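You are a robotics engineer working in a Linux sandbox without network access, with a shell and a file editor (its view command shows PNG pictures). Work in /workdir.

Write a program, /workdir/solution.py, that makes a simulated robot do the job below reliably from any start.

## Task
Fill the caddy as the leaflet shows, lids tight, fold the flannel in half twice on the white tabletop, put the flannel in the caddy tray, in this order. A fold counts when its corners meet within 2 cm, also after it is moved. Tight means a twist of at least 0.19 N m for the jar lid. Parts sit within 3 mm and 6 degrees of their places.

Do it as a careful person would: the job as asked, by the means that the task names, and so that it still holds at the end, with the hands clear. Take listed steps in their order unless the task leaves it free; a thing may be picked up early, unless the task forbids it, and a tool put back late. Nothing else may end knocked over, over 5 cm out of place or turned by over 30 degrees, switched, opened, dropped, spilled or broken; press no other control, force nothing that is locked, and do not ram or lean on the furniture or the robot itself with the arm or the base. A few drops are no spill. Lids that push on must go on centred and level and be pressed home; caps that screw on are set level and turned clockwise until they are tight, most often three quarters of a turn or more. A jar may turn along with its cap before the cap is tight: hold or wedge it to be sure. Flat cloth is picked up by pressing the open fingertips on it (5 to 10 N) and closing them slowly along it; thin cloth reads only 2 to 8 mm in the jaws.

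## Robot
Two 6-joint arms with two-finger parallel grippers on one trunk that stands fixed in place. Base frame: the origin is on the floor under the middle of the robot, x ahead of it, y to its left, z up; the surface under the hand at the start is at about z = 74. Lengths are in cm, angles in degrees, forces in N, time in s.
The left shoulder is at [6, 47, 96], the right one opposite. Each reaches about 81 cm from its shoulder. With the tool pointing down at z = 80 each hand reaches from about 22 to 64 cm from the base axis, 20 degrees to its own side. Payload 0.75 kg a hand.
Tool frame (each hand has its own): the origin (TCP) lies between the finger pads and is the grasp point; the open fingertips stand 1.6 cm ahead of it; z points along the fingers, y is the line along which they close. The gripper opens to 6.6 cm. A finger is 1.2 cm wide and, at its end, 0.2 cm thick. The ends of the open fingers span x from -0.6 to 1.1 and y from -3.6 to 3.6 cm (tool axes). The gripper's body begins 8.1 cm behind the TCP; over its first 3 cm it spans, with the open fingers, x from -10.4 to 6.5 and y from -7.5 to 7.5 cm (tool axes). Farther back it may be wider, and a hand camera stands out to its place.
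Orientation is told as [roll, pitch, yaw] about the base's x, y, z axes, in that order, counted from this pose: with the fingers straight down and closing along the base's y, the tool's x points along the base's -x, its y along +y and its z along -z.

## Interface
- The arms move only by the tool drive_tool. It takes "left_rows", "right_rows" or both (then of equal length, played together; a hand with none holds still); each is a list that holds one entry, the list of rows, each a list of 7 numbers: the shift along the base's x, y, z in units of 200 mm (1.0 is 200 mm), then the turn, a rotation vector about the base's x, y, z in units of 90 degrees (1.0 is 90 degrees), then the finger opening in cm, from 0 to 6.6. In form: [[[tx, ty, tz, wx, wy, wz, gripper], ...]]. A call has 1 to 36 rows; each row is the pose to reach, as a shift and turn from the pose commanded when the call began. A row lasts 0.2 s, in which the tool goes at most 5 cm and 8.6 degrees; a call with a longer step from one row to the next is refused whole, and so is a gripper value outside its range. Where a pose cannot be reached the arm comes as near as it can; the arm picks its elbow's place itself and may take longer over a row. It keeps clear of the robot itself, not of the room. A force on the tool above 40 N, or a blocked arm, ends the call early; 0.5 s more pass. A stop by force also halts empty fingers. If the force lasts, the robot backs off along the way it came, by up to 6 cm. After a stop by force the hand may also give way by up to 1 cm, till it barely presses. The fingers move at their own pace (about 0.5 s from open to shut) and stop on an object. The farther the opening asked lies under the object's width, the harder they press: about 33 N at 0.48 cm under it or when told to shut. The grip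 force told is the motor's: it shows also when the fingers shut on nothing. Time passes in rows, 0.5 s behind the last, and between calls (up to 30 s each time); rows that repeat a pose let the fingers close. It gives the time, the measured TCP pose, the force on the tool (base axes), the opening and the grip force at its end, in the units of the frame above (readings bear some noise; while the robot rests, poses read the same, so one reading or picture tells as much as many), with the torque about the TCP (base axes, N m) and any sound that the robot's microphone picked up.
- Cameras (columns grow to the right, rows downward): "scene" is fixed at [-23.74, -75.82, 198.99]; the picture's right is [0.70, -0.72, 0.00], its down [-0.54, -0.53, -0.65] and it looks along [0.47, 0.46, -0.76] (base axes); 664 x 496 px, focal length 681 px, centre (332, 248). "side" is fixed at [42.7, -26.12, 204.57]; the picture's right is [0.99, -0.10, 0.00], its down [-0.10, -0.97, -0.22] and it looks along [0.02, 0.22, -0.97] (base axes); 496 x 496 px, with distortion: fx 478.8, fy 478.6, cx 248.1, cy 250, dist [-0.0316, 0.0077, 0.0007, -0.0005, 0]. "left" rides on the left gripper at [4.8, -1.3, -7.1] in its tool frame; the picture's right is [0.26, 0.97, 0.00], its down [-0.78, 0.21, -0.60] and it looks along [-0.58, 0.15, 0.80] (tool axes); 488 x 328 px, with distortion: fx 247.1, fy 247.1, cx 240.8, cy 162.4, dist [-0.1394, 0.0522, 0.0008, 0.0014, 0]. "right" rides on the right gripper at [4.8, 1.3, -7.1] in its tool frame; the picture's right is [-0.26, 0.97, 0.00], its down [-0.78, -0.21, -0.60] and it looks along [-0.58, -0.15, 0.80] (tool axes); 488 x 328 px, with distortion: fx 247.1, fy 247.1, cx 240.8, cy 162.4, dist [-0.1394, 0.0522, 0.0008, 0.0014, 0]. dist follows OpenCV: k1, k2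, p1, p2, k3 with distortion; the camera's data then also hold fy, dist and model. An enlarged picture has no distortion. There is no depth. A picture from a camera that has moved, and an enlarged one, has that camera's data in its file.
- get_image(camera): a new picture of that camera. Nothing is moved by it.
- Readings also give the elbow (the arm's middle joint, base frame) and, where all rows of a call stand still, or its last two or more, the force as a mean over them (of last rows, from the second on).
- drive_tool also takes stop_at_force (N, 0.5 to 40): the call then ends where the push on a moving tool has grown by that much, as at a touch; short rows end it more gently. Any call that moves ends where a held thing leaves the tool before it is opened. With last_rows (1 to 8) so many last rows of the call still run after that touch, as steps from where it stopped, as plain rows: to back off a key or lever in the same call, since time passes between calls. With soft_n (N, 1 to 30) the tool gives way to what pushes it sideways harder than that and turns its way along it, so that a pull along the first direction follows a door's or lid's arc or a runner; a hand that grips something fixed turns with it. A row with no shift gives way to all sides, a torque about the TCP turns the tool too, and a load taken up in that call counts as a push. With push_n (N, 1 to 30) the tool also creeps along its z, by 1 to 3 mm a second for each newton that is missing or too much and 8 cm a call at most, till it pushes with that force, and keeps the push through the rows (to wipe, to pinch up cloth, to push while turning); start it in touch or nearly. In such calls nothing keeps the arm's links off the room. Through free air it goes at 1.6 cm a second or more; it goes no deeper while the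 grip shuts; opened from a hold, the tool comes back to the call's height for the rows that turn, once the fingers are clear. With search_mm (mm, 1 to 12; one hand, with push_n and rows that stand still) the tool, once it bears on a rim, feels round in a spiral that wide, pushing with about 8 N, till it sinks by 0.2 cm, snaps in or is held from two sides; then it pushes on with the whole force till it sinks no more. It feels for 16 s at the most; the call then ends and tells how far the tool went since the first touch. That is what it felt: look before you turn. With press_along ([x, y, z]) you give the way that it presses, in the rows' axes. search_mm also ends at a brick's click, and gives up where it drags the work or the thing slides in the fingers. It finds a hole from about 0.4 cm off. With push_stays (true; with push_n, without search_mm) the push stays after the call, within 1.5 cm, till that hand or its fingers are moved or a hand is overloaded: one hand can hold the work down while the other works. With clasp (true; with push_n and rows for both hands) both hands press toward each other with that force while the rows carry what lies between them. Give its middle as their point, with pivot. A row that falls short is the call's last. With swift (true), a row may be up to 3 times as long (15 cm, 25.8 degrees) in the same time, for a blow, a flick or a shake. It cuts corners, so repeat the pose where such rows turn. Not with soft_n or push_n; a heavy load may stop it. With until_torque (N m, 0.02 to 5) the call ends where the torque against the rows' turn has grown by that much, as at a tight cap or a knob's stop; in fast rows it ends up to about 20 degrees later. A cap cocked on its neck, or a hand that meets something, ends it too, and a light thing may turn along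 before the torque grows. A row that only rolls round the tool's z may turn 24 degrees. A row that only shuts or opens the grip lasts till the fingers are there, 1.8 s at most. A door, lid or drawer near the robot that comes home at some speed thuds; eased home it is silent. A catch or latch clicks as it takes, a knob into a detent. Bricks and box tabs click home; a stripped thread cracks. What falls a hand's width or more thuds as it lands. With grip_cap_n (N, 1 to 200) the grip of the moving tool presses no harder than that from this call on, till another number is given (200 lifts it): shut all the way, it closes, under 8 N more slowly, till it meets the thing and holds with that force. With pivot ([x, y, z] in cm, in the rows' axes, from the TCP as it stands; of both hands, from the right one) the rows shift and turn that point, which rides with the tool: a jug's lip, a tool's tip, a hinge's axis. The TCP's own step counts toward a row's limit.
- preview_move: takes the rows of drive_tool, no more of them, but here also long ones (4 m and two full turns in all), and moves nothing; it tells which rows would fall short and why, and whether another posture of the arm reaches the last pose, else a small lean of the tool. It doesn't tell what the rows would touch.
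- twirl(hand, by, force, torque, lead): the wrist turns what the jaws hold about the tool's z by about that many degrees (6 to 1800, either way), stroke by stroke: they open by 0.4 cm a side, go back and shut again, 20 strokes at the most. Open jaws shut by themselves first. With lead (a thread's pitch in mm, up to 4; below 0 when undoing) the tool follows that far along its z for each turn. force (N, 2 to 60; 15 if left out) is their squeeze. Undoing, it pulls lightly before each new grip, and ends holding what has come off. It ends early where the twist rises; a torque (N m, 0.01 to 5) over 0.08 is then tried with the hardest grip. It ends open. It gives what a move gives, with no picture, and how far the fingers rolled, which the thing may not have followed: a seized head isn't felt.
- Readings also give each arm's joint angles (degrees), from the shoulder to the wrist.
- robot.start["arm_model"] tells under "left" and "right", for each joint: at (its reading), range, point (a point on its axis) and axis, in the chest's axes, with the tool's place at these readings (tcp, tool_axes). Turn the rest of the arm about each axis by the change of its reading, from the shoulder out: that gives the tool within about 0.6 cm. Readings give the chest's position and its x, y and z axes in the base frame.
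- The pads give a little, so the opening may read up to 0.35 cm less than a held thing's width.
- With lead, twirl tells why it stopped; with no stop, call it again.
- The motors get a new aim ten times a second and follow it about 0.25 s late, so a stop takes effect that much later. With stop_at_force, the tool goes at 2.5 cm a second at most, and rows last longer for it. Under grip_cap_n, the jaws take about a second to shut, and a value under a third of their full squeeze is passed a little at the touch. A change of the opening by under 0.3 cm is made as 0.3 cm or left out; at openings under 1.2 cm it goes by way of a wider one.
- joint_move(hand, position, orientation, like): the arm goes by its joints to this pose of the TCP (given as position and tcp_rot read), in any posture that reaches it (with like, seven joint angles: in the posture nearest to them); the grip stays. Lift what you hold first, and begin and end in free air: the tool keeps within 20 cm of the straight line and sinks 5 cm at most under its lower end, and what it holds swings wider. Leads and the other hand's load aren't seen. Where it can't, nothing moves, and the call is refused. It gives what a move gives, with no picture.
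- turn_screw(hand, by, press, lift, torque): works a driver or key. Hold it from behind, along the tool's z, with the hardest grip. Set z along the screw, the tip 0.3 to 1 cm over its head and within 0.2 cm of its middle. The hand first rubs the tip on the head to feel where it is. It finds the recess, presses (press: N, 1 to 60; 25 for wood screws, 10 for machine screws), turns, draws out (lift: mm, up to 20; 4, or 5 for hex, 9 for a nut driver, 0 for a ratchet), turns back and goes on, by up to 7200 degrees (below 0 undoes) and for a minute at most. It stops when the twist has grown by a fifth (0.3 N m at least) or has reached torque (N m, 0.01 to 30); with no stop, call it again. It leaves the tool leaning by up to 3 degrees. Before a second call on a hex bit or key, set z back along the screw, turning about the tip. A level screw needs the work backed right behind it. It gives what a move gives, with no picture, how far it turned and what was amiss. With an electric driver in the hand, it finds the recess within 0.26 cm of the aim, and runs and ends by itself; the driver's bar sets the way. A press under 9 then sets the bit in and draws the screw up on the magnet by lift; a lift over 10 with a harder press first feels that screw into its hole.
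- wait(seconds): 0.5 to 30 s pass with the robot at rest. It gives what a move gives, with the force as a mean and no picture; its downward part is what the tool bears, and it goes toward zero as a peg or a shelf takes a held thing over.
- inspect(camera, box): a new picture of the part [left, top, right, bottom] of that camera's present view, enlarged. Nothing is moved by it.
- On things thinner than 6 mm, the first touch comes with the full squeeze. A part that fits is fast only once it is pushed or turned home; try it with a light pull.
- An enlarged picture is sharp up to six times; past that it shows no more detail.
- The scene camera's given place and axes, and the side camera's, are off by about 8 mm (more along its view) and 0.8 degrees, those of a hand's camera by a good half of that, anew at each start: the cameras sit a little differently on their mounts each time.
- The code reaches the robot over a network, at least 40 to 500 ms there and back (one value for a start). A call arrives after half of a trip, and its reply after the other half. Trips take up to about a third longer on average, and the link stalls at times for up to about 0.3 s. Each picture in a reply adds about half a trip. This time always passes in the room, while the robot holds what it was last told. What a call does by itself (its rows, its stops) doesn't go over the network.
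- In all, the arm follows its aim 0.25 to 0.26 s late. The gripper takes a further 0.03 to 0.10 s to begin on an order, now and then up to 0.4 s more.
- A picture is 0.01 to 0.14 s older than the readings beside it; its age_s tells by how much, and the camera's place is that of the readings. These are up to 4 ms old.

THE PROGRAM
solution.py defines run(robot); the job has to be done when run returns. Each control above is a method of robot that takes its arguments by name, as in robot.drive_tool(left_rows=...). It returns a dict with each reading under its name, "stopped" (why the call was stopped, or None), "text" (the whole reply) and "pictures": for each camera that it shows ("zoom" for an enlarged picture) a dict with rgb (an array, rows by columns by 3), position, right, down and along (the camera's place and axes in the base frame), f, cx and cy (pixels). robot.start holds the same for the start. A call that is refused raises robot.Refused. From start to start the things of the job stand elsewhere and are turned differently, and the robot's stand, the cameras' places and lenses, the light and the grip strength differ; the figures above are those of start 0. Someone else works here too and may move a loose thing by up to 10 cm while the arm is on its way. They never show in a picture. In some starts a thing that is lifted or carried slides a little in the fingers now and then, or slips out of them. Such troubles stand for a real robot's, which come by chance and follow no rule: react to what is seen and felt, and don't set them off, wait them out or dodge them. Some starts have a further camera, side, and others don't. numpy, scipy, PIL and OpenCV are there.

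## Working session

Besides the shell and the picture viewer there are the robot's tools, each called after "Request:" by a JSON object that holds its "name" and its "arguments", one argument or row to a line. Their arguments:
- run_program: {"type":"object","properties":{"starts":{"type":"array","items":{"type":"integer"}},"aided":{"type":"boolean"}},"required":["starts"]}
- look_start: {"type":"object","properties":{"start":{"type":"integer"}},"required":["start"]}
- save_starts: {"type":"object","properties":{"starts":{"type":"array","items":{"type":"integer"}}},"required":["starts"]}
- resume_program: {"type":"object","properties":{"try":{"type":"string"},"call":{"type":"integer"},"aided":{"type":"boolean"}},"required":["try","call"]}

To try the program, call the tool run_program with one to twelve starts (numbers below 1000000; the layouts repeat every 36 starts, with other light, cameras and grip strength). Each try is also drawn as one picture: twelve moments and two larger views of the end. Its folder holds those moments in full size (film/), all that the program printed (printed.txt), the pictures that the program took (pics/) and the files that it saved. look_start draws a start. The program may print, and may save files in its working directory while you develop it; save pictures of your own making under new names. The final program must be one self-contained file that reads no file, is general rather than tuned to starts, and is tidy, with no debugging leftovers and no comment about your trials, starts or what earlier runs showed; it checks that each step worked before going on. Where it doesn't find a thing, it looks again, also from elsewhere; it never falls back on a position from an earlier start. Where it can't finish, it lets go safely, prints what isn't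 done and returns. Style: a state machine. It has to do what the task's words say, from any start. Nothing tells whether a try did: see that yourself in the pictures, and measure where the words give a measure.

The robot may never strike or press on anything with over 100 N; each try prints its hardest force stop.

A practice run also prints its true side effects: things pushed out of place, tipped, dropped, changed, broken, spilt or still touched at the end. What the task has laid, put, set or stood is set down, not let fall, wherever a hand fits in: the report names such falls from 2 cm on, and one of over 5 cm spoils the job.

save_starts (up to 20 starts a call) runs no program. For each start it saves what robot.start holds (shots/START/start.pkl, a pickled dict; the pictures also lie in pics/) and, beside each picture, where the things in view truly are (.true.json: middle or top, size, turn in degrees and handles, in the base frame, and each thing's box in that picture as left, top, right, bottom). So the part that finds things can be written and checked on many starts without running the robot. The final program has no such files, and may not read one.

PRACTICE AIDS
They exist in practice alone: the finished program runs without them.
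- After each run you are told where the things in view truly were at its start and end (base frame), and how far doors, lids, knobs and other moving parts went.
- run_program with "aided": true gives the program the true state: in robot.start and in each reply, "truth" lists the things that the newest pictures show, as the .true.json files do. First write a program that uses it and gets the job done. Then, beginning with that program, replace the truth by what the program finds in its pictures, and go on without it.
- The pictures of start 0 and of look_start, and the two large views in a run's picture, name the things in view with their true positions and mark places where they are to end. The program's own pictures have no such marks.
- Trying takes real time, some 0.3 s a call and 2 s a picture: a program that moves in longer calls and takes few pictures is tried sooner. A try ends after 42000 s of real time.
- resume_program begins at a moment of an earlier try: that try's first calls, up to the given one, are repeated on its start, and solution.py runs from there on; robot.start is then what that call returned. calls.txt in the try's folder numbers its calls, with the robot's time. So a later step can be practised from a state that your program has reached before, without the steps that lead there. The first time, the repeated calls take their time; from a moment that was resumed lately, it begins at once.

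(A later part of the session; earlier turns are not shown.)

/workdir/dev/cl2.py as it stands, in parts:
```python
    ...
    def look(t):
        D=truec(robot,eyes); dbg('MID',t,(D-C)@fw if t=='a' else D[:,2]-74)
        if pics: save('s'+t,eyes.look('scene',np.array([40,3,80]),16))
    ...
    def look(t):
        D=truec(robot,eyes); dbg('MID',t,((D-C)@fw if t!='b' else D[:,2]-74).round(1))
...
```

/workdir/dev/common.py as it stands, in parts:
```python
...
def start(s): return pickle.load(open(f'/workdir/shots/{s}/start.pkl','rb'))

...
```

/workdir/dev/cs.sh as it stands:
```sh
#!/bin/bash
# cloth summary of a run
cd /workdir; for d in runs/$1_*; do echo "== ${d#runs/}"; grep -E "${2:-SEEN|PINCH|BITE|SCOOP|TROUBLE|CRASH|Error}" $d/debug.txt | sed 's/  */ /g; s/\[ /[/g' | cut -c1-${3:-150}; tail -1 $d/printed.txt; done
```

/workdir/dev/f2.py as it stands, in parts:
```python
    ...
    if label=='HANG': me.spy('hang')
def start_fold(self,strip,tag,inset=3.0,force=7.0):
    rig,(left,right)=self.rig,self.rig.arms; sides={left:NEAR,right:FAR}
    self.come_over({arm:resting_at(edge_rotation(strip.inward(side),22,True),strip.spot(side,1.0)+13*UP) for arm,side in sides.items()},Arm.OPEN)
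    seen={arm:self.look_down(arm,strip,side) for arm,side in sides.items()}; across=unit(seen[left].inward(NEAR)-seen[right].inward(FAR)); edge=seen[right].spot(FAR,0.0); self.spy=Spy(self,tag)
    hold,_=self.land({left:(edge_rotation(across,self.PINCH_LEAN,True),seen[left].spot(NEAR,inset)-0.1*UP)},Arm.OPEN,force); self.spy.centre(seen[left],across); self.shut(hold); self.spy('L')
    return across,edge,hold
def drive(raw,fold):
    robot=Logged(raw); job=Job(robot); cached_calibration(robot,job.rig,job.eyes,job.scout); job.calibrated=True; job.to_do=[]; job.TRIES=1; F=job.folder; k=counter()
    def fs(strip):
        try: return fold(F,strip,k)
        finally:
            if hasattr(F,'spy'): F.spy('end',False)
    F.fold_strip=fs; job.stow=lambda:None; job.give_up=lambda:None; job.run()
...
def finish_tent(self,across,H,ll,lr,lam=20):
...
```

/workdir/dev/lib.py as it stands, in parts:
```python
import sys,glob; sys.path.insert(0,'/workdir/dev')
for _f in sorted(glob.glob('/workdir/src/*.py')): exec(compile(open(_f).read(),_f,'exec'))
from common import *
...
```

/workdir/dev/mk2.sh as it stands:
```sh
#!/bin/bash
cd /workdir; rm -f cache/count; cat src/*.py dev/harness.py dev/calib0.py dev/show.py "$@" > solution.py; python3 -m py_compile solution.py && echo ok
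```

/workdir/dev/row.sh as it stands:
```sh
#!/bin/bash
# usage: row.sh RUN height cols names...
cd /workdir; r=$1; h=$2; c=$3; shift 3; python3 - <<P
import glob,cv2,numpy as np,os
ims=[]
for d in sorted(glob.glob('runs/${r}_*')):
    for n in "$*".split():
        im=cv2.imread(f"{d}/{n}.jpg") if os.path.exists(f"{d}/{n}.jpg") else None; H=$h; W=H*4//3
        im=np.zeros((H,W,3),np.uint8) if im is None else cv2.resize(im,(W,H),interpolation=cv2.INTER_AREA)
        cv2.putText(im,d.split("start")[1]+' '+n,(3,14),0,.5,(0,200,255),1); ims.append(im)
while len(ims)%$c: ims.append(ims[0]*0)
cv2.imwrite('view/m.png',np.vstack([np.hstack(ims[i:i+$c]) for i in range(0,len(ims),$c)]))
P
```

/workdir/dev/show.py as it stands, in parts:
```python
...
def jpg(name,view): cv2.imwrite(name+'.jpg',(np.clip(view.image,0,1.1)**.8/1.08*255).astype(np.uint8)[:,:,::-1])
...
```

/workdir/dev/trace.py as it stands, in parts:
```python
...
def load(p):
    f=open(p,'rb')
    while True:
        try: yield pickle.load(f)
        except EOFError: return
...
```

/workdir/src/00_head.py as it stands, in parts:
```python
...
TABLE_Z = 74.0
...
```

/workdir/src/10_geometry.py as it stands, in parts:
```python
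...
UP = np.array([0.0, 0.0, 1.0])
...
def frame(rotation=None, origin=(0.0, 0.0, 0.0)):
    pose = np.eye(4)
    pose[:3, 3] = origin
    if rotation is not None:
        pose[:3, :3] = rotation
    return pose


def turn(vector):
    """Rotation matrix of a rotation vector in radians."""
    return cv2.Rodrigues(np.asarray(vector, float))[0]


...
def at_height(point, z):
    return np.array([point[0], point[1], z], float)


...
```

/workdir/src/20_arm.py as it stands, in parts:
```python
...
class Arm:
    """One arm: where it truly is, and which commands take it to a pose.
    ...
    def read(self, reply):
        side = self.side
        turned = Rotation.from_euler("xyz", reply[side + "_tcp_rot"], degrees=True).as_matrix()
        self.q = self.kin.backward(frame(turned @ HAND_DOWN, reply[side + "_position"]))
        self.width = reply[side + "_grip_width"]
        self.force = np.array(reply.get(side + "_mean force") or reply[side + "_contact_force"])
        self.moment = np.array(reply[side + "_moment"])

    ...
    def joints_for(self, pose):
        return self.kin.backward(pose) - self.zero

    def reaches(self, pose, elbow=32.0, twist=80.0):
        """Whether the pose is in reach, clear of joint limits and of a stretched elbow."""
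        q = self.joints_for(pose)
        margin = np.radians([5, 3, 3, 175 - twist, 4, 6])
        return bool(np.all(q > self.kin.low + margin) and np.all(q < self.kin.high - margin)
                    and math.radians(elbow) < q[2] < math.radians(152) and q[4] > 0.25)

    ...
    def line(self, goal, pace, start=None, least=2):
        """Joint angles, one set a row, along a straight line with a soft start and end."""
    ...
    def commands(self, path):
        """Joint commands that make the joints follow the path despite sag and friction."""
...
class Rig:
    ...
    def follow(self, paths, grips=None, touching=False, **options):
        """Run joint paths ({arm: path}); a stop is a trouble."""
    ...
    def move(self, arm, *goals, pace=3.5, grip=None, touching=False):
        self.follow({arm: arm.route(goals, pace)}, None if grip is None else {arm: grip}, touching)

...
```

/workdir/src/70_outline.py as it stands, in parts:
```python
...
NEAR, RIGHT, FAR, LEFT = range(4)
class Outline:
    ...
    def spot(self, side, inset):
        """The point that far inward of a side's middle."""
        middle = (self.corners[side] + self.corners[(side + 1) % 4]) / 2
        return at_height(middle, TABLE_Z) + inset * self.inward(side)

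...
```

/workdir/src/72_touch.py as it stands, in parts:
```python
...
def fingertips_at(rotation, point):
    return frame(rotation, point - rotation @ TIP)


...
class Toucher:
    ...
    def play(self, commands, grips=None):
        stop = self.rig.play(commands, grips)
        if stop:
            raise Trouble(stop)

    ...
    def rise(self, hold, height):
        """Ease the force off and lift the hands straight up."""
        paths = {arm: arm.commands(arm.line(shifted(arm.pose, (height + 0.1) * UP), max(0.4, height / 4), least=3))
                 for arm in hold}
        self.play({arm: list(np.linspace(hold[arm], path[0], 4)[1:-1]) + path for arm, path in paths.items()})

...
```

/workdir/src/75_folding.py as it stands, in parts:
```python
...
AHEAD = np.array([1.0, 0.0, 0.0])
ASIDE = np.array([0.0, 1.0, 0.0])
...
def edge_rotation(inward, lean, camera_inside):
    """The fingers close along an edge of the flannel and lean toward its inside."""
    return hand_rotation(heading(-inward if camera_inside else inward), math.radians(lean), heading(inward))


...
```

View /workdir/view/m.png

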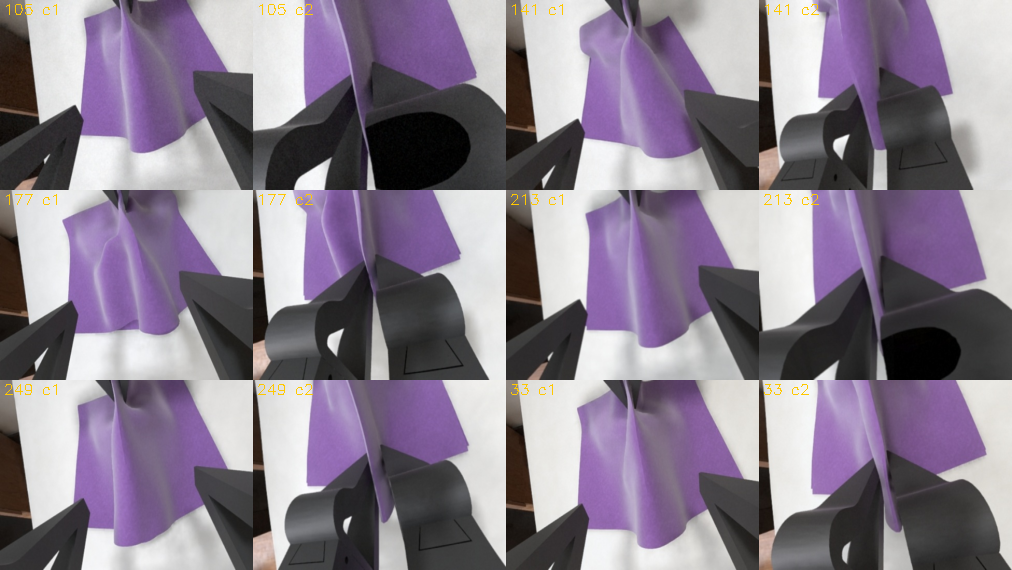

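```bash
cd /workdir
python3 - <<'E'
import pickle,glob
f=open('runs/090_start213/log.pkl','rb'); L=[]
while True:
    try: L.append(pickle.load(f))
    except EOFError: break
for n,name,kw,d in L:
    if 'out of reach' in d.get('text',''): print(n,[l for l in d['text'].split('\n') if 'reach' in l], d['left_joint angles'], d['right_joint angles'])
E
cat > /tmp/t.py <<'E'
import pickle,glob
exec(''.join(open(f).read()+'\n' for f in sorted(glob.glob('/workdir/src/*.py'))))
st=pickle.load(open('/workdir/shots/33/start.pkl','rb')); L,R=Arm('left',st),Arm('right',st)
print(np.degrees(L.kin.low).round(),np.degrees(L.kin.high).round())
for way in (-1,1):
  for a,s,lean,y in ((L,1,30,9),(R,-1,14,0),(L,1,30,18),(R,-1,14,9)):
    out=[]
    for x in (28,31,34,37,40,44,48):
        best=-1
        for lam in range(0,66,5):
            p=fingertips_at(turn(np.cross(-way*AHEAD,UP)*math.radians(lam))@edge_rotation(-s*ASIDE,lean,True),np.array([x,y,76.]))
            if a.reaches(p,25,100): best=lam; q=np.degrees(a.joints_for(p)).round()
            else: break
        out.append(best)
    print(way,a.side,y,out,q)
E
python3 /tmp/t.py; sed -n '/^HAND_BOXES/,/^class /p' src/50_bench.py; grep -n "def room_gap" -A14 src/50_bench.py
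```

```text
98 ['right hand out of reach, approached as far as the arm can: row 3 (row 3: joint 6 at its end (1 is at the shoulder); short by 1.0 cm and 0.0 degrees)'] [40.0, 26.1, 0.0, 104.4, 134.4, 7.6, -15.4] [55.3, 39.6, 0.0, 79.4, -54.3, 27.5, 175.4]
[-175. -104.    2. -175. -105. -175.] [175.  70. 178. 175. 126. 175.]
-1 left 9 [5, 5, 5, 10, 10, 15, 20] [-37.  40.  96. -50.  16. -77.]
-1 right 0 [10, 15, 20, 20, 25, 25, 30] [ 53.  51.  72. -28.  31. 160.]
-1 left 18 [5, 5, 10, 15, 15, 20, 25] [-28.  34. 112. -93.  16. -23.]
-1 right 9 [15, 15, 20, -1, -1, -1, -1] [ 68.  54.  61. -18.  45. 166.]
1 left 9 [65, 65, 65, 60, 50, 40, 30] [ -28.   67.   43.  -40.   83. -116.]
1 right 0 [50, 40, 35, 25, 20, 10, 0] [ 45.  66.  35.  11.  69. 132.]
1 left 18 [65, 65, 65, 65, 60, 50, 40] [ -19.   66.   49.  -41.   93. -111.]
1 right 9 [20, 15, 5, -1, -1, -1, -1] [ 60.  65.  38.  12.  68. 147.]
HAND_BOXES = ((-3.5, 3.5, 7.5, -12.0, -8.1), (-10.4, 0.0, 3.5, -14.0, -8.1), (2.5, 6.8, 3.7, -11.0, -6.0),
              (-4.0, 4.0, 4.0, -24.0, -8.1))
HAND_CORNERS = np.array([(x, side * y, z) for x, y, z in ((-10.4, 4, -8.1), (6.8, 4, -6), (-3, 7.5, -8.1),
                                                         (3, 7.5, -8.1), (0, 4, 1.6)) for side in (-1, 1)])
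PLATFORM_EDGE, PLATFORM_TOP = 17.5, 84.0


def hand_gap(points, width):
    """How far the hand, open that wide, stays from points given in its own frame."""
    x, y, z = points[:, 0], np.abs(points[:, 1]), points[:, 2]
    low, high, thick = (np.interp(-z, -FINGER[:, 0], FINGER[:, k]) for k in (1, 2, 3))
    boxes = ((low, high, width / 2 + thick, -8.1, FINGER[0, 0]), *HAND_BOXES)
    return min(np.max([a - x, x - b, y - half, back - z, z - front], axis=0).min(initial=9.0)
               for a, b, half, back, front in boxes)


class Bench:
57:    def room_gap(self, pose):
58-        """How far the hand stays inside the space above the things, and clear of the robot's platform."""
59-        x, y, z = carry(pose, HAND_CORNERS).T
60-        return min((self.far[0] + 0.3 * (z - TABLE_Z) - x).min() + 1.0, (self.far[1] - y).min() + 1.0,
61-                   np.maximum(x - PLATFORM_EDGE, z - PLATFORM_TOP).min())
62-
63-    def chart(self, view):
64-        """Enter what a picture shows of the tabletop, where it shows it best."""
65-        uv = view.project(self.grid)
66-        sight = self.grid - view.eye
67-        sharpness = ((sample(view.clear, uv) > 0.99) * (unit(sight) @ view.pose[:3, 2] > 0.6)
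68-                     * np.abs(sight[..., 2]) / length(sight) ** 2)
69-        better = sharpness > self.sharpness
70-        self.bare[better] = sample(view.material("table"), uv)[better] > 0.5
71-        self.cloth[better] = sample(view.material("purple"), uv)[better] > 0.5
```

```bash
cd /workdir && sed -n 1,25p dev/calib0.py | cut -c1-220; ls cache; python3 - <<'E'
s=open('/workdir/dev/f2.py').read()
s=s.replace("def start_fold(self,strip,tag,inset=3.0,force=7.0):","def start_fold(self,strip,tag,inset=3.0,force=7.0,bias=0.0):").replace("seen[left].spot(NEAR,inset)-0.1*UP)","seen[left].spot(NEAR,inset)-0.1*UP+bias*AHEAD)")
open('/workdir/dev/f2.py','w').write(s)
E
cat > dev/exp70.py <<'E'
def tent(self,strip,k):
    rig,(L,R)=self.rig,self.rig.arms; lr=40
    inward,H,tilt,K,N=((1.3,5.5,22,[(8.3,1.5,6.6),(8.3,1.5,4.5),(8.1,.8,1.2),(8.1,.8,0)],(3,9,2)),(.5,7.0,14,[(8.2,4.0,6.6),(8.2,4.0,5.0),(7.6,2.2,1.2),(7.5,2.0,0)],(3,10,2)))[k%2]
    across,edge,hold=start_fold(self,strip,'AB'[k%2],3.0,7,-.3); foot=edge+((L.tip-edge)@across)*across; p=at_height(L.tip,TABLE_Z); ll=28-tilt; self.spy.log.append('foot %.2f'%(foot-p)[0]); foot=p
    self.rise(hold,.5); rig.move(L,fingertips_at(edge_rotation(across,ll,True),p+H*UP+inward*across),pace=.8); self.spy('T',False)
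    def at(d,z): return fingertips_at(edge_rotation(-across,lr,True),foot+d*across+z*UP)
    goal=at(*K[0][:2]); rig.move(R,goal@frame(None,-6*UP),pace=1.5); jpg('c1',self.eyes.look('right')); rig.move(R,goal,pace=.7); rig.follow({R:R.line(goal,1.0,least=3)})
    S=np.vstack([np.linspace(a,b,n+1)[1:] for a,b,n in zip(K,K[1:],N)]+[[K[-1]]*3]); rig.play({R:R.commands([R.joints_for(at(d,z)) for d,z,w in S])},{R:S[:,2]})
    self.spy('b',False); jpg('c2',self.eyes.look('right'))
    return finish_tent(self,across,H,ll,lr,20)
def main(raw): drive(raw,tent)
E
dev/mk2.sh dev/f2.py dev/exp70.py
```

```text
def cached_calibration(robot,rig,eyes,scout):
    key='/workdir/cache/c2_'+'_'.join(str(v) for v in robot.start['left_position']+robot.start['right_position'])
    if _os.path.exists(key):
        eyes.errors,eyes.caddy=_pk.load(open(key,'rb'))
        for arm,errors in zip(rig.arms,eyes.errors.reshape(2,12)): arm.zero,arm.mount=np.radians(errors[:6]),arm.given_mount@nudge(errors[6:])
    else:
        for k in range(3):
            try: scout.calibrate(); break
            except Trouble as e: dbg('TROUBLE',e)
        _pk.dump((eyes.errors,eyes.caddy),open(key,'wb'))
def counter():
    f='/workdir/cache/count'; import fcntl
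    with open(f,'a+') as h:
        fcntl.flock(h,fcntl.LOCK_EX); h.seek(0); n=len(h.read()); h.write('x')
    return n
def resumed_job(raw,run):
    robot=Logged(raw); now=robot.start; robot.start=_pk.load(open('/workdir/runs/%s/log.pkl'%run,'rb'))[3]
    for c,p in robot.start['pictures'].items(): p['rgb']=cv2.imread('/workdir/runs/%s/pics/000_%s.png'%(run,c))[:,:,::-1]
    job=Job(robot); cached_calibration(robot,job.rig,job.eyes,job.scout); job.calibrated=True
    for a in job.rig.arms: a.read(now); a.lag=a.slack(a.q)[0]; a.grip=min(a.width,6.6)
    return robot,job
30.04_18.71_107.89_33.73_-10.19_98.45
30.94_17.19_105.59_33.55_-10.81_100.19
31.71_15.64_106.28_31.88_-15.2_102.43
31.73_15.6_106.66_33.14_-11.85_100.89
31.83_15.4_103.73_33.19_-11.96_105.09
31.84_15.34_105.65_27.61_-8.43_106.67
32.42_14.13_105.42_34.0_-9.26_100.13
32.89_12.68_104.44_31.5_-15.83_104.6
35.11_22.63_102.36_38.6_-15.67_98.41
35.33_22.29_97.95_34.0_-9.47_102.58
36.64_20.06_102.4_33.2_-11.87_101.1
36.66_19.93_103.2_28.11_-6.42_108.28
36.91_19.55_102.04_26.61_-11.16_106.73
37.67_17.92_99.99_34.01_-9.18_99.9
37.73_24.89_99.34_28.14_-6.4_104.36
38.64_15.48_95.7_31.99_-14.77_100.93
41.68_26.9_104.09_32.91_-12.7_104.52
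42.66_25.29_100.22_33.57_-10.73_99.25
c2_30.97_17.05_106.16_33.97_-9.24_102.09
c2_31.46_16.21_107.31_33.23_-11.65_100.08
c2_31.83_15.4_103.73_33.19_-11.96_105.09
c2_32.42_14.13_105.42_34.0_-9.26_100.13
c2_34.81_23.0_106.15_34.5_-7.07_98.74
c2_34.94_22.98_105.03_27.97_-6.91_105.47
c2_35.33_22.29_97.95_34.0_-9.47_102.58
c2_35.93_21.32_106.1_33.99_-9.06_101.08
c2_36.24_25.4_102.46_34.71_-6.38_101.9
c2_36.91_19.55_102.04_26.61_-11.16_106.73
c2_37.67_17.92_99.99_34.01_-9.18_99.9
c2_41.68_26.9_104.09_32.91_-12.7_104.52
c2_41.87_26.8_101.45_33.4_-11.32_103.75
c2_42.17_25.79_102.08_33.28_-11.54_98.52
c2_42.66_25.29_100.22_33.57_-10.73_99.25
cadviews.pk
count
pics
ok
```

Request:
{"name": "run_program", "arguments": {
  "starts": [33,105,141,177,213,249,69,285,321,357],
  "aided": true
}}

```text
start 33: the program ran to its end; ended at 187 s after 88 calls; force stops 0; side effects: none; picture: runs/091_start33/film.png
truly, at the start (base frame, cm): caddy middle [46.9, -31.0, 75.5], turned 70.0 degrees; soaking jar middle [32.6, 28.0, 76.8], turned -9.0 degrees; ring sieve middle [32.9, 40.0, 76.3], turned 20.0 degrees; silver wash bottle middle [48.6, 54.4, 78.5], turned 135.0 degrees; eye loupe middle [44.2, 34.2, 76.2], turned -122.0 degrees; ring brush middle [26.3, 32.2, 78.5], turned -59.0 degrees; jar lid middle [54.0, 41.6, 74.7], turned 42.0 degrees; bottle cap middle [50.0, 23.3, 75.0], turned -127.0 degrees; flannel middle [47.0, 6.3, 74.2], its own corners [[30.8, 19.1, 74.1], [33.7, -9.3, 74.3], [63.2, -6.6, 74.1], [60.5, 21.9, 74.1]], 97% lying open; white tabletop top [56.2, 7.5, 74.0], turned -90.0 degrees; caddy tray top [42.6, -29.5, 74.8], turned 70.0 degrees
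truly, at the end (base frame, cm): caddy middle [46.9, -31.0, 75.5], turned 70.0 degrees; soaking jar middle [32.6, 28.0, 76.8], turned -9.0 degrees; ring sieve middle [32.9, 40.0, 76.3], turned 20.0 degrees; silver wash bottle middle [48.6, 54.4, 78.5], turned 135.0 degrees; eye loupe middle [44.2, 34.2, 76.2], turned -122.0 degrees; ring brush middle [26.3, 32.2, 78.5], turned -59.0 degrees; jar lid middle [54.0, 41.6, 74.7], turned 42.0 degrees; bottle cap middle [50.0, 23.3, 75.0], turned -127.0 degrees; flannel middle [34.3, 3.2, 74.4], its own corners [[41.6, -3.6, 74.3], [41.5, -3.6, 74.1], [41.0, -3.9, 74.1], [41.7, -3.7, 74.5]], 26% lying open; white tabletop top [56.2, 7.5, 74.0], turned -90.0 degrees; caddy tray top [42.6, -29.5, 74.8], turned 70.0 degrees

start 105: the program ran to its end; ended at 189 s after 85 calls; force stops 0; side effects: none; picture: runs/091_start105/film.png
truly, at the start (base frame, cm): caddy middle [46.9, -31.1, 75.5], turned 70.0 degrees; soaking jar middle [32.6, 27.9, 76.8], turned -9.0 degrees; ring sieve middle [32.9, 40.0, 76.3], turned 20.0 degrees; silver wash bottle middle [48.6, 54.3, 78.5], turned 135.0 degrees; eye loupe middle [44.2, 34.2, 76.2], turned -122.0 degrees; ring brush middle [26.3, 32.2, 78.5], turned -59.0 degrees; jar lid middle [54.0, 41.6, 74.7], turned 42.0 degrees; bottle cap middle [50.0, 23.3, 75.0], turned -127.0 degrees; flannel middle [47.0, 6.3, 74.2], its own corners [[30.8, 19.1, 74.1], [33.6, -9.3, 74.3], [63.2, -6.6, 74.1], [60.5, 21.9, 74.1]], 97% lying open; white tabletop top [56.2, 7.5, 74.0], turned -90.0 degrees; caddy tray top [42.6, -29.5, 74.8], turned 70.0 degrees
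truly, at the end (base frame, cm): caddy middle [46.9, -31.1, 75.5], turned 70.0 degrees; soaking jar middle [32.6, 27.9, 76.8], turned -9.0 degrees; ring sieve middle [32.9, 40.0, 76.3], turned 20.0 degrees; silver wash bottle middle [48.6, 54.3, 78.5], turned 135.0 degrees; eye loupe middle [44.2, 34.2, 76.2], turned -122.0 degrees; ring brush middle [26.3, 32.2, 78.5], turned -59.0 degrees; jar lid middle [54.0, 41.6, 74.7], turned 42.0 degrees; bottle cap middle [50.0, 23.3, 75.0], turned -127.0 degrees; flannel middle [34.7, 2.9, 74.4], its own corners [[41.7, -4.5, 74.1], [42.9, -2.6, 74.4], [41.6, -3.4, 74.1], [41.9, -4.6, 74.3]], 27% lying open; white tabletop top [56.2, 7.5, 74.0], turned -90.0 degrees; caddy tray top [42.6, -29.5, 74.8], turned 70.0 degrees

start 141: the program ran to its end; ended at 222 s after 95 calls; force stops 0; side effects: none; picture: runs/091_start141/film.png
truly, at the start (base frame, cm): caddy middle [46.9, -31.1, 75.5], turned 70.0 degrees; soaking jar middle [32.6, 27.9, 76.8], turned -9.0 degrees; ring sieve middle [32.9, 40.0, 76.3], turned 20.0 degrees; silver wash bottle middle [48.6, 54.3, 78.5], turned 135.0 degrees; eye loupe middle [44.2, 34.2, 76.2], turned -122.0 degrees; ring brush middle [26.3, 32.2, 78.5], turned -59.0 degrees; jar lid middle [54.0, 41.6, 74.7], turned 42.0 degrees; bottle cap middle [50.0, 23.3, 75.0], turned -127.0 degrees; flannel middle [47.0, 6.3, 74.2], its own corners [[30.8, 19.1, 74.1], [33.6, -9.3, 74.3], [63.2, -6.6, 74.1], [60.5, 21.9, 74.1]], 97% lying open; white tabletop top [56.2, 7.5, 74.0], turned -90.0 degrees; caddy tray top [42.6, -29.5, 74.8], turned 70.0 degrees
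truly, at the end (base frame, cm): caddy middle [46.9, -31.1, 75.5], turned 70.0 degrees; soaking jar middle [32.6, 27.9, 76.8], turned -9.0 degrees; ring sieve middle [32.9, 40.0, 76.3], turned 20.0 degrees; silver wash bottle middle [48.6, 54.3, 78.5], turned 135.0 degrees; eye loupe middle [44.2, 34.2, 76.2], turned -122.0 degrees; ring brush middle [26.3, 32.2, 78.5], turned -59.0 degrees; jar lid middle [54.0, 41.6, 74.7], turned 42.0 degrees; bottle cap middle [50.0, 23.3, 75.0], turned -127.0 degrees; flannel middle [34.6, 3.2, 74.4], its own corners [[41.7, -3.8, 74.3], [41.9, -3.4, 74.2], [41.2, -3.9, 74.1], [41.6, -4.1, 74.5]], 25% lying open; white tabletop top [56.2, 7.5, 74.0], turned -90.0 degrees; caddy tray top [42.6, -29.5, 74.8], turned 70.0 degrees

start 177: the program ran to its end; ended at 223 s after 110 calls; force stops 0; side effects: none; picture: runs/091_start177/film.png
truly, at the start (base frame, cm): caddy middle [46.9, -31.1, 75.5], turned 70.0 degrees; soaking jar middle [32.6, 27.9, 76.8], turned -9.0 degrees; ring sieve middle [32.9, 40.0, 76.3], turned 20.0 degrees; silver wash bottle middle [48.6, 54.3, 78.5], turned 135.0 degrees; eye loupe middle [44.2, 34.2, 76.2], turned -122.0 degrees; ring brush middle [26.3, 32.2, 78.5], turned -59.0 degrees; jar lid middle [54.0, 41.6, 74.7], turned 42.0 degrees; bottle cap middle [50.0, 23.3, 75.0], turned -127.0 degrees; flannel middle [47.0, 6.3, 74.2], its own corners [[30.8, 19.1, 74.1], [33.6, -9.3, 74.3], [63.2, -6.6, 74.1], [60.5, 21.9, 74.1]], 97% lying open; white tabletop top [56.2, 7.5, 74.0], turned -90.0 degrees; caddy tray top [42.6, -29.5, 74.8], turned 70.0 degrees
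truly, at the end (base frame, cm): caddy middle [46.9, -31.1, 75.5], turned 70.0 degrees; soaking jar middle [32.6, 27.9, 76.8], turned -9.0 degrees; ring sieve middle [32.9, 40.0, 76.3], turned 20.0 degrees; silver wash bottle middle [48.6, 54.3, 78.5], turned 135.0 degrees; eye loupe middle [44.2, 34.2, 76.2], turned -122.0 degrees; ring brush middle [26.3, 32.2, 78.5], turned -59.0 degrees; jar lid middle [54.0, 41.6, 74.7], turned 42.0 degrees; bottle cap middle [50.0, 23.3, 75.0], turned -127.0 degrees; flannel middle [35.5, 3.0, 74.5], its own corners [[43.2, -3.3, 74.2], [44.2, 0.5, 76.3], [43.0, -3.0, 74.1], [42.5, -4.6, 74.2]], 29% lying open; white tabletop top [56.2, 7.5, 74.0], turned -90.0 degrees; caddy tray top [42.6, -29.5, 74.8], turned 70.0 degrees

start 213: the program ran to its end; ended at 230 s after 108 calls; force stops 0; side effects: none; picture: runs/091_start213/film.png
truly, at the start (base frame, cm): caddy middle [46.9, -31.0, 75.5], turned 70.0 degrees; soaking jar middle [32.6, 28.0, 76.8], turned -9.0 degrees; ring sieve middle [32.9, 40.0, 76.3], turned 20.0 degrees; silver wash bottle middle [48.6, 54.4, 78.5], turned 135.0 degrees; eye loupe middle [44.2, 34.2, 76.2], turned -122.0 degrees; ring brush middle [26.3, 32.2, 78.5], turned -59.0 degrees; jar lid middle [54.0, 41.6, 74.7], turned 42.0 degrees; bottle cap middle [50.0, 23.3, 75.0], turned -127.0 degrees; flannel middle [47.0, 6.3, 74.2], its own corners [[30.8, 19.1, 74.1], [33.7, -9.3, 74.3], [63.2, -6.6, 74.1], [60.5, 21.9, 74.1]], 97% lying open; white tabletop top [56.2, 7.5, 74.0], turned -90.0 degrees; caddy tray top [42.6, -29.5, 74.8], turned 70.0 degrees
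truly, at the end (base frame, cm): caddy middle [46.9, -31.0, 75.5], turned 70.0 degrees; soaking jar middle [32.6, 28.0, 76.8], turned -9.0 degrees; ring sieve middle [32.9, 40.0, 76.3], turned 20.0 degrees; silver wash bottle middle [48.6, 54.4, 78.5], turned 135.0 degrees; eye loupe middle [44.2, 34.2, 76.2], turned -122.0 degrees; ring brush middle [26.3, 32.2, 78.5], turned -59.0 degrees; jar lid middle [54.0, 41.6, 74.7], turned 42.0 degrees; bottle cap middle [50.0, 23.3, 75.0], turned -127.0 degrees; flannel middle [35.0, 1.9, 74.4], its own corners [[43.3, -5.0, 74.1], [40.2, -5.5, 74.3], [39.6, -5.8, 74.1], [43.3, -5.3, 74.3]], 29% lying open; white tabletop top [56.2, 7.5, 74.0], turned -90.0 degrees; caddy tray top [42.6, -29.5, 74.8], turned 70.0 degrees

start 249: the program ran to its end; ended at 218 s after 108 calls; force stops 0; side effects: none; picture: runs/091_start249/film.png
truly, at the start (base frame, cm): caddy middle [46.9, -31.0, 75.5], turned 70.0 degrees; soaking jar middle [32.6, 28.0, 76.8], turned -9.0 degrees; ring sieve middle [32.9, 40.0, 76.3], turned 20.0 degrees; silver wash bottle middle [48.6, 54.4, 78.5], turned 135.0 degrees; eye loupe middle [44.2, 34.2, 76.2], turned -122.0 degrees; ring brush middle [26.3, 32.2, 78.5], turned -59.0 degrees; jar lid middle [54.0, 41.6, 74.7], turned 42.0 degrees; bottle cap middle [50.0, 23.3, 75.0], turned -127.0 degrees; flannel middle [47.0, 6.3, 74.2], its own corners [[30.8, 19.1, 74.1], [33.7, -9.3, 74.3], [63.2, -6.6, 74.1], [60.5, 21.9, 74.1]], 97% lying open; white tabletop top [56.2, 7.5, 74.0], turned -90.0 degrees; caddy tray top [42.6, -29.5, 74.8], turned 70.0 degrees
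truly, at the end (base frame, cm): caddy middle [46.9, -31.0, 75.5], turned 70.0 degrees; soaking jar middle [32.6, 28.0, 76.8], turned -9.0 degrees; ring sieve middle [32.9, 40.0, 76.3], turned 20.0 degrees; silver wash bottle middle [48.6, 54.4, 78.5], turned 135.0 degrees; eye loupe middle [44.2, 34.2, 76.2], turned -122.0 degrees; ring brush middle [26.3, 32.2, 78.5], turned -59.0 degrees; jar lid middle [54.0, 41.6, 74.7], turned 42.0 degrees; bottle cap middle [50.0, 23.3, 75.0], turned -127.0 degrees; flannel middle [34.8, 3.2, 74.4], its own corners [[42.8, -3.1, 74.3], [42.4, -2.9, 74.1], [41.7, -3.5, 74.1], [42.9, -3.1, 74.4]], 26% lying open; white tabletop top [56.2, 7.5, 74.0], turned -90.0 degrees; caddy tray top [42.6, -29.5, 74.8], turned 70.0 degrees

start 69: the program ran to its end; ended at 119 s after 58 calls; force stops 0; side effects: none; picture: runs/091_start69/film.png
truly, at the start (base frame, cm): caddy middle [46.9, -31.1, 75.5], turned 70.0 degrees; soaking jar middle [32.6, 27.9, 76.8], turned -9.0 degrees; ring sieve middle [32.9, 40.0, 76.3], turned 20.0 degrees; silver wash bottle middle [48.6, 54.3, 78.5], turned 135.0 degrees; eye loupe middle [44.2, 34.2, 76.2], turned -122.0 degrees; ring brush middle [26.3, 32.2, 78.5], turned -59.0 degrees; jar lid middle [54.0, 41.6, 74.7], turned 42.0 degrees; bottle cap middle [50.0, 23.3, 75.0], turned -127.0 degrees; flannel middle [47.0, 6.3, 74.2], its own corners [[30.8, 19.1, 74.1], [33.6, -9.3, 74.3], [63.2, -6.6, 74.1], [60.5, 21.9, 74.1]], 97% lying open; white tabletop top [56.2, 7.5, 74.0], turned -90.0 degrees; caddy tray top [42.6, -29.5, 74.8], turned 70.0 degrees
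truly, at the end (base frame, cm): caddy middle [46.9, -31.1, 75.5], turned 70.0 degrees; soaking jar middle [32.6, 27.9, 76.8], turned -9.0 degrees; ring sieve middle [32.9, 40.0, 76.3], turned 20.0 degrees; silver wash bottle middle [48.6, 54.3, 78.5], turned 135.0 degrees; eye loupe middle [44.2, 34.2, 76.2], turned -122.0 degrees; ring brush middle [26.3, 32.2, 78.5], turned -59.0 degrees; jar lid middle [54.0, 41.6, 74.7], turned 42.0 degrees; bottle cap middle [50.0, 23.3, 75.0], turned -127.0 degrees; flannel middle [38.8, 1.8, 74.2], its own corners [[53.1, -5.7, 74.1], [23.6, -5.0, 74.1], [24.5, -5.4, 74.3], [54.0, -4.3, 74.2]], 51% lying open; white tabletop top [56.2, 7.5, 74.0], turned -90.0 degrees; caddy tray top [42.6, -29.5, 74.8], turned 70.0 degrees; leaflet middle [77.1, -5.0, 87.3], turned -91.0 degrees
fold_twice: the flannel does not follow the fingers

start 285: the program ran to its end; ended at 274 s after 145 calls; force stops 0; side effects: none; picture: runs/091_start285/film.png
truly, at the start (base frame, cm): caddy middle [46.9, -31.1, 75.5], turned 70.0 degrees; soaking jar middle [32.6, 27.9, 76.8], turned -9.0 degrees; ring sieve middle [32.9, 40.0, 76.3], turned 20.0 degrees; silver wash bottle middle [48.6, 54.3, 78.5], turned 135.0 degrees; eye loupe middle [44.2, 34.2, 76.2], turned -122.0 degrees; ring brush middle [26.3, 32.2, 78.5], turned -59.0 degrees; jar lid middle [54.0, 41.6, 74.7], turned 42.0 degrees; bottle cap middle [50.0, 23.3, 75.0], turned -127.0 degrees; flannel middle [47.0, 6.3, 74.2], its own corners [[30.8, 19.1, 74.1], [33.6, -9.3, 74.3], [63.2, -6.6, 74.1], [60.5, 21.9, 74.1]], 97% lying open; white tabletop top [56.2, 7.5, 74.0], turned -90.0 degrees; caddy tray top [42.6, -29.5, 74.8], turned 70.0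 degrees
truly, at the end (base frame, cm): caddy middle [46.9, -31.1, 75.5], turned 70.0 degrees; soaking jar middle [32.6, 27.9, 76.8], turned -9.0 degrees; ring sieve middle [32.9, 40.0, 76.3], turned 20.0 degrees; silver wash bottle middle [48.6, 54.3, 78.5], turned 135.0 degrees; eye loupe middle [44.2, 34.2, 76.2], turned -122.0 degrees; ring brush middle [26.3, 32.2, 78.5], turned -59.0 degrees; jar lid middle [54.0, 41.6, 74.7], turned 42.0 degrees; bottle cap middle [50.0, 23.3, 75.0], turned -127.0 degrees; flannel middle [35.1, 3.9, 74.6], its own corners [[43.0, -2.8, 74.2], [42.5, 1.3, 74.6], [41.4, -3.1, 74.1], [41.5, -3.8, 74.2]], 27% lying open; white tabletop top [56.2, 7.5, 74.0], turned -90.0 degrees; caddy tray top [42.6, -29.5, 74.8], turned 70.0 degrees

start 321: the program ran to its end; ended at 258 s after 130 calls; force stops 0; side effects: none; picture: runs/091_start321/film.png
truly, at the start (base frame, cm): caddy middle [46.9, -31.0, 75.5], turned 70.0 degrees; soaking jar middle [32.6, 28.0, 76.8], turned -9.0 degrees; ring sieve middle [32.9, 40.0, 76.3], turned 20.0 degrees; silver wash bottle middle [48.6, 54.4, 78.5], turned 135.0 degrees; eye loupe middle [44.2, 34.2, 76.2], turned -122.0 degrees; ring brush middle [26.3, 32.2, 78.5], turned -59.0 degrees; jar lid middle [54.0, 41.6, 74.7], turned 42.0 degrees; bottle cap middle [50.0, 23.3, 75.0], turned -127.0 degrees; flannel middle [47.0, 6.3, 74.2], its own corners [[30.8, 19.1, 74.1], [33.7, -9.3, 74.3], [63.2, -6.6, 74.1], [60.5, 21.9, 74.1]], 97% lying open; white tabletop top [56.2, 7.5, 74.0], turned -90.0 degrees; caddy tray top [42.6, -29.5, 74.8], turned 70.0 degrees
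truly, at the end (base frame, cm): caddy middle [46.9, -31.0, 75.5], turned 70.0 degrees; soaking jar middle [32.5, 28.0, 76.8], turned -10.0 degrees; ring sieve middle [32.9, 40.0, 76.3], turned 20.0 degrees; silver wash bottle middle [48.6, 54.4, 78.5], turned 135.0 degrees; eye loupe middle [44.2, 34.2, 76.2], turned -122.0 degrees; ring brush middle [26.3, 32.2, 78.5], turned -59.0 degrees; jar lid middle [54.0, 41.6, 74.7], turned 42.0 degrees; bottle cap middle [50.0, 23.3, 75.0], turned -127.0 degrees; flannel middle [34.2, 3.9, 74.4], its own corners [[42.4, -2.2, 74.2], [41.8, -2.4, 74.2], [40.7, -3.1, 74.1], [42.2, -2.5, 74.3]], 26% lying open; white tabletop top [56.2, 7.5, 74.0], turned -90.0 degrees; caddy tray top [42.6, -29.5, 74.8], turned 70.0 degrees

start 357: the program ran to its end; ended at 281 s after 144 calls; force stops 0; side effects: none; picture: runs/091_start357/film.png
truly, at the start (base frame, cm): caddy middle [46.9, -31.1, 75.5], turned 70.0 degrees; soaking jar middle [32.6, 27.9, 76.8], turned -9.0 degrees; ring sieve middle [32.9, 40.0, 76.3], turned 20.0 degrees; silver wash bottle middle [48.6, 54.3, 78.5], turned 135.0 degrees; eye loupe middle [44.2, 34.2, 76.2], turned -122.0 degrees; ring brush middle [26.3, 32.2, 78.5], turned -59.0 degrees; jar lid middle [54.0, 41.6, 74.7], turned 42.0 degrees; bottle cap middle [50.0, 23.3, 75.0], turned -127.0 degrees; flannel middle [47.0, 6.3, 74.2], its own corners [[30.8, 19.1, 74.1], [33.6, -9.3, 74.3], [63.2, -6.6, 74.1], [60.5, 21.9, 74.1]], 97% lying open; white tabletop top [56.2, 7.5, 74.0], turned -90.0 degrees; caddy tray top [42.6, -29.5, 74.8], turned 70.0 degrees; leaflet middle [77.1, -5.0, 87.3], turned -91.0 degrees
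truly, at the end (base frame, cm): caddy middle [46.9, -31.1, 75.5], turned 70.0 degrees; soaking jar middle [32.6, 27.9, 76.8], turned -9.0 degrees; ring sieve middle [32.9, 40.0, 76.3], turned 20.0 degrees; silver wash bottle middle [48.6, 54.3, 78.5], turned 135.0 degrees; eye loupe middle [44.2, 34.2, 76.2], turned -122.0 degrees; ring brush middle [26.3, 32.2, 78.5], turned -59.0 degrees; jar lid middle [54.0, 41.6, 74.7], turned 42.0 degrees; bottle cap middle [50.0, 23.3, 75.0], turned -127.0 degrees; flannel middle [34.5, 2.9, 74.4], its own corners [[42.4, -3.4, 74.3], [42.1, -3.4, 74.2], [41.5, -3.9, 74.1], [42.5, -3.6, 74.5]], 27% lying open; white tabletop top [56.2, 7.5, 74.0], turned -90.0 degrees; caddy tray top [42.6, -29.5, 74.8], turned 70.0 degrees
```

```bash
cd /workdir && dev/cs.sh 091 'F2|TROUBLE|CRASH' 460; dev/row.sh 091 150 6 c1 c2
```

```text
== 091_start105
F2 B d 0.35 | seen 0.23 land 0.07 skew 0.08 len 30.7 | L 0.36/6.58 u[0.4 0.5 -0.8 -0.9] at 0.1 | foot -0.14 | T 0.34/6.58 u[2.7 2.9 -3.4 -3.5] | b 0.34/0.76 u[4.4 4.6 -4.3 -4.3] | slope 31 along 8.4 up -1.2 | hang 0.34/0.76 z[-0.3 -0.9 0.7 0.5] y[0.5 1.1 -0.9 -0.6] | END 2.27 x[-0.4 0.9 -0.1 -0.3] y[0.4 1.2 -0.8 -0.7]
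== 091_start141
F2 B d 0.25 | seen 0.30 land 0.06 skew -0.09 len 30.9 | L 0.37/6.60 u[0.4 0.6 -0.9 -0.9] at 0.2 | foot -0.31 | T 0.35/6.60 u[3.1 3.2 -3.6 -3.7] | b 0.35/0.33 u[5.1 5.2 -5.3 -5.4] | slope 28 along 8.2 up -1.5 | hang 0.35/0.33 z[-0.0 -0.5 0.4 0.2] y[-0.1 0.4 -0.3 0.0 ] | END 0.87 x[-0.4 0.3 0.0 0.1] y[-0.1 0.4 -0.3 0.0 ]
== 091_start177
F2 A d 0.20 | seen 0.24 land 0.07 skew 0.01 len 30.7 | L 0.40/6.59 u[0.4 0.3 -0.7 -0.9] at -0.1 | foot -0.14 | T 0.40/6.59 u[2.0 2.0 -1.7 -2.0 ] | b 0.40/0.80 u[3.1 3.0 -3.6 -3.8] | slope 36 along 8.0 up -1.4 | hang 0.40/0.80 z[-0.1 -2.1 1.5 0.6] y[0.1 2.1 -1.9 -0.4] | END 5.77 x[-0.2 1.0 -0.7 -0.0 ] y[-0.4 3.1 -2.0 -0.7]
== 091_start213
F2 A d 0.00 | seen 0.32 land 0.13 skew 0.01 len 30.7 | L 1.27/6.58 u[0.8 0.8 -0.6 -0.6] at -0.0 | foot 0.02 | T 0.62/6.58 u[1.9 2.0 -0.7 -0.8] | b 0.62/0.31 u[4.5 4.6 -2.3 -2.5] | slope 26 along 7.6 up -1.1 | hang 0.62/0.31 z[1.7 1.2 -1.2 -1.6] y[-0.5 -0.1 0.2 0.5] | END 3.79 x[-2.0 -1.4 1.7 1.7] y[-0.4 -0.1 0.1 0.4]
== 091_start249
F2 A d 0.25 | seen 0.35 land 0.13 skew -0.18 len 30.8 | L 0.36/6.57 u[0.5 0.6 -0.7 -0.8] at -0.1 | foot -0.28 | T 0.36/6.57 u[1.4 1.6 -1.7 -1.8] | b 0.36/0.32 u[4.8 5.0 -3.1 -3.3] | slope 28 along 7.7 up -0.8 | hang 0.36/0.32 z[0.3 -0.1 -0.1 -0.2] y[-0.3 0.1 0.0 0.1] | END 1.30 x[-0.7 -0.0 0.5 0.4] y[-0.4 0.2 0.0 0.0 ]
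== 091_start285
F2 B d 0.25 | seen 0.35 land 0.16 skew -0.19 len 30.7 | L 0.37/6.60 u[0.6 0.8 -0.6 -0.5] at -0.1 | foot -0.21 | T 0.36/6.60 u[2.7 2.9 -2.9 -2.8] | b 0.36/0.70 u[4.0 4.1 -4.6 -4.3] | slope 30 along 8.2 up -1.1 | hang 0.36/0.70 z[-0.1 -2.1 1.5 0.5] y[0.2 2.8 -1.7 -1.3] | END 5.21 x[-0.7 0.4 -0.6 0.9] y[-1.0 3.4 -1.7 -0.7]
== 091_start321
F2 B d 0.35 | seen 0.57 land 0.22 skew -0.33 len 30.3 | L 0.35/6.59 u[0.5 0.6 -0.7 -0.7] at -0.0 | foot -0.26 | T 0.35/6.59 u[3.3 3.5 -3.3 -3.4] | b 0.35/0.32 u[4.8 5.0 -4.4 -4.4] | slope 28 along 8.4 up -1.3 | hang 0.35/0.32 z[0.5 -0.2 0.1 -0.4] y[-0.5 0.2 -0.1 0.4] | END 1.93 x[-1.1 0.0 0.4 0.6] y[-0.6 0.1 0.0 0.3]
== 091_start33
F2 B d 0.15 | seen 0.24 land 0.06 skew -0.01 len 30.7 | L 0.36/6.59 u[0.6 0.8 -0.9 -1.0 ] at -0.0 | foot -0.00 | T 0.36/6.59 u[3.2 3.4 -3.5 -3.6] | b 0.36/0.32 u[5.9 6.1 -5.5 -5.6] | slope 26 along 8.2 up -1.8 | hang 0.36/0.31 z[0.2 -0.1 0.0 -0.2] y[-0.3 0.1 0.0 0.2] | END 0.83 x[-0.5 0.0 0.2 0.1] y[-0.2 0.1 0.0 0.1]
== 091_start357
F2 A d 0.30 | seen 0.39 land 0.13 skew 0.06 len 30.6 | L 0.34/6.61 u[0.3 0.5 -0.9 -1.0 ] at -0.2 | foot -0.05 | T 0.34/6.61 u[1.2 1.5 -2.0 -2.1] | b 0.34/0.31 u[4.4 4.7 -3.6 -3.8] | slope 31 along 7.8 up -0.6 | hang 0.34/0.31 z[0.3 -0.2 0.1 -0.1] y[-0.2 0.2 -0.2 0.1] | END 1.12 x[-0.6 -0.0 0.4 0.3] y[-0.3 0.2 -0.0 0.2]
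== 091_start69
TROUBLE 55 fold_twice the flannel does not follow the fingers [(array([38.25, 5.38, 102.12]), 1.44), (array([27.99, -50.23, 102.04]), 1.48)]
fold_twice: the flannel does not follow the fingers
```

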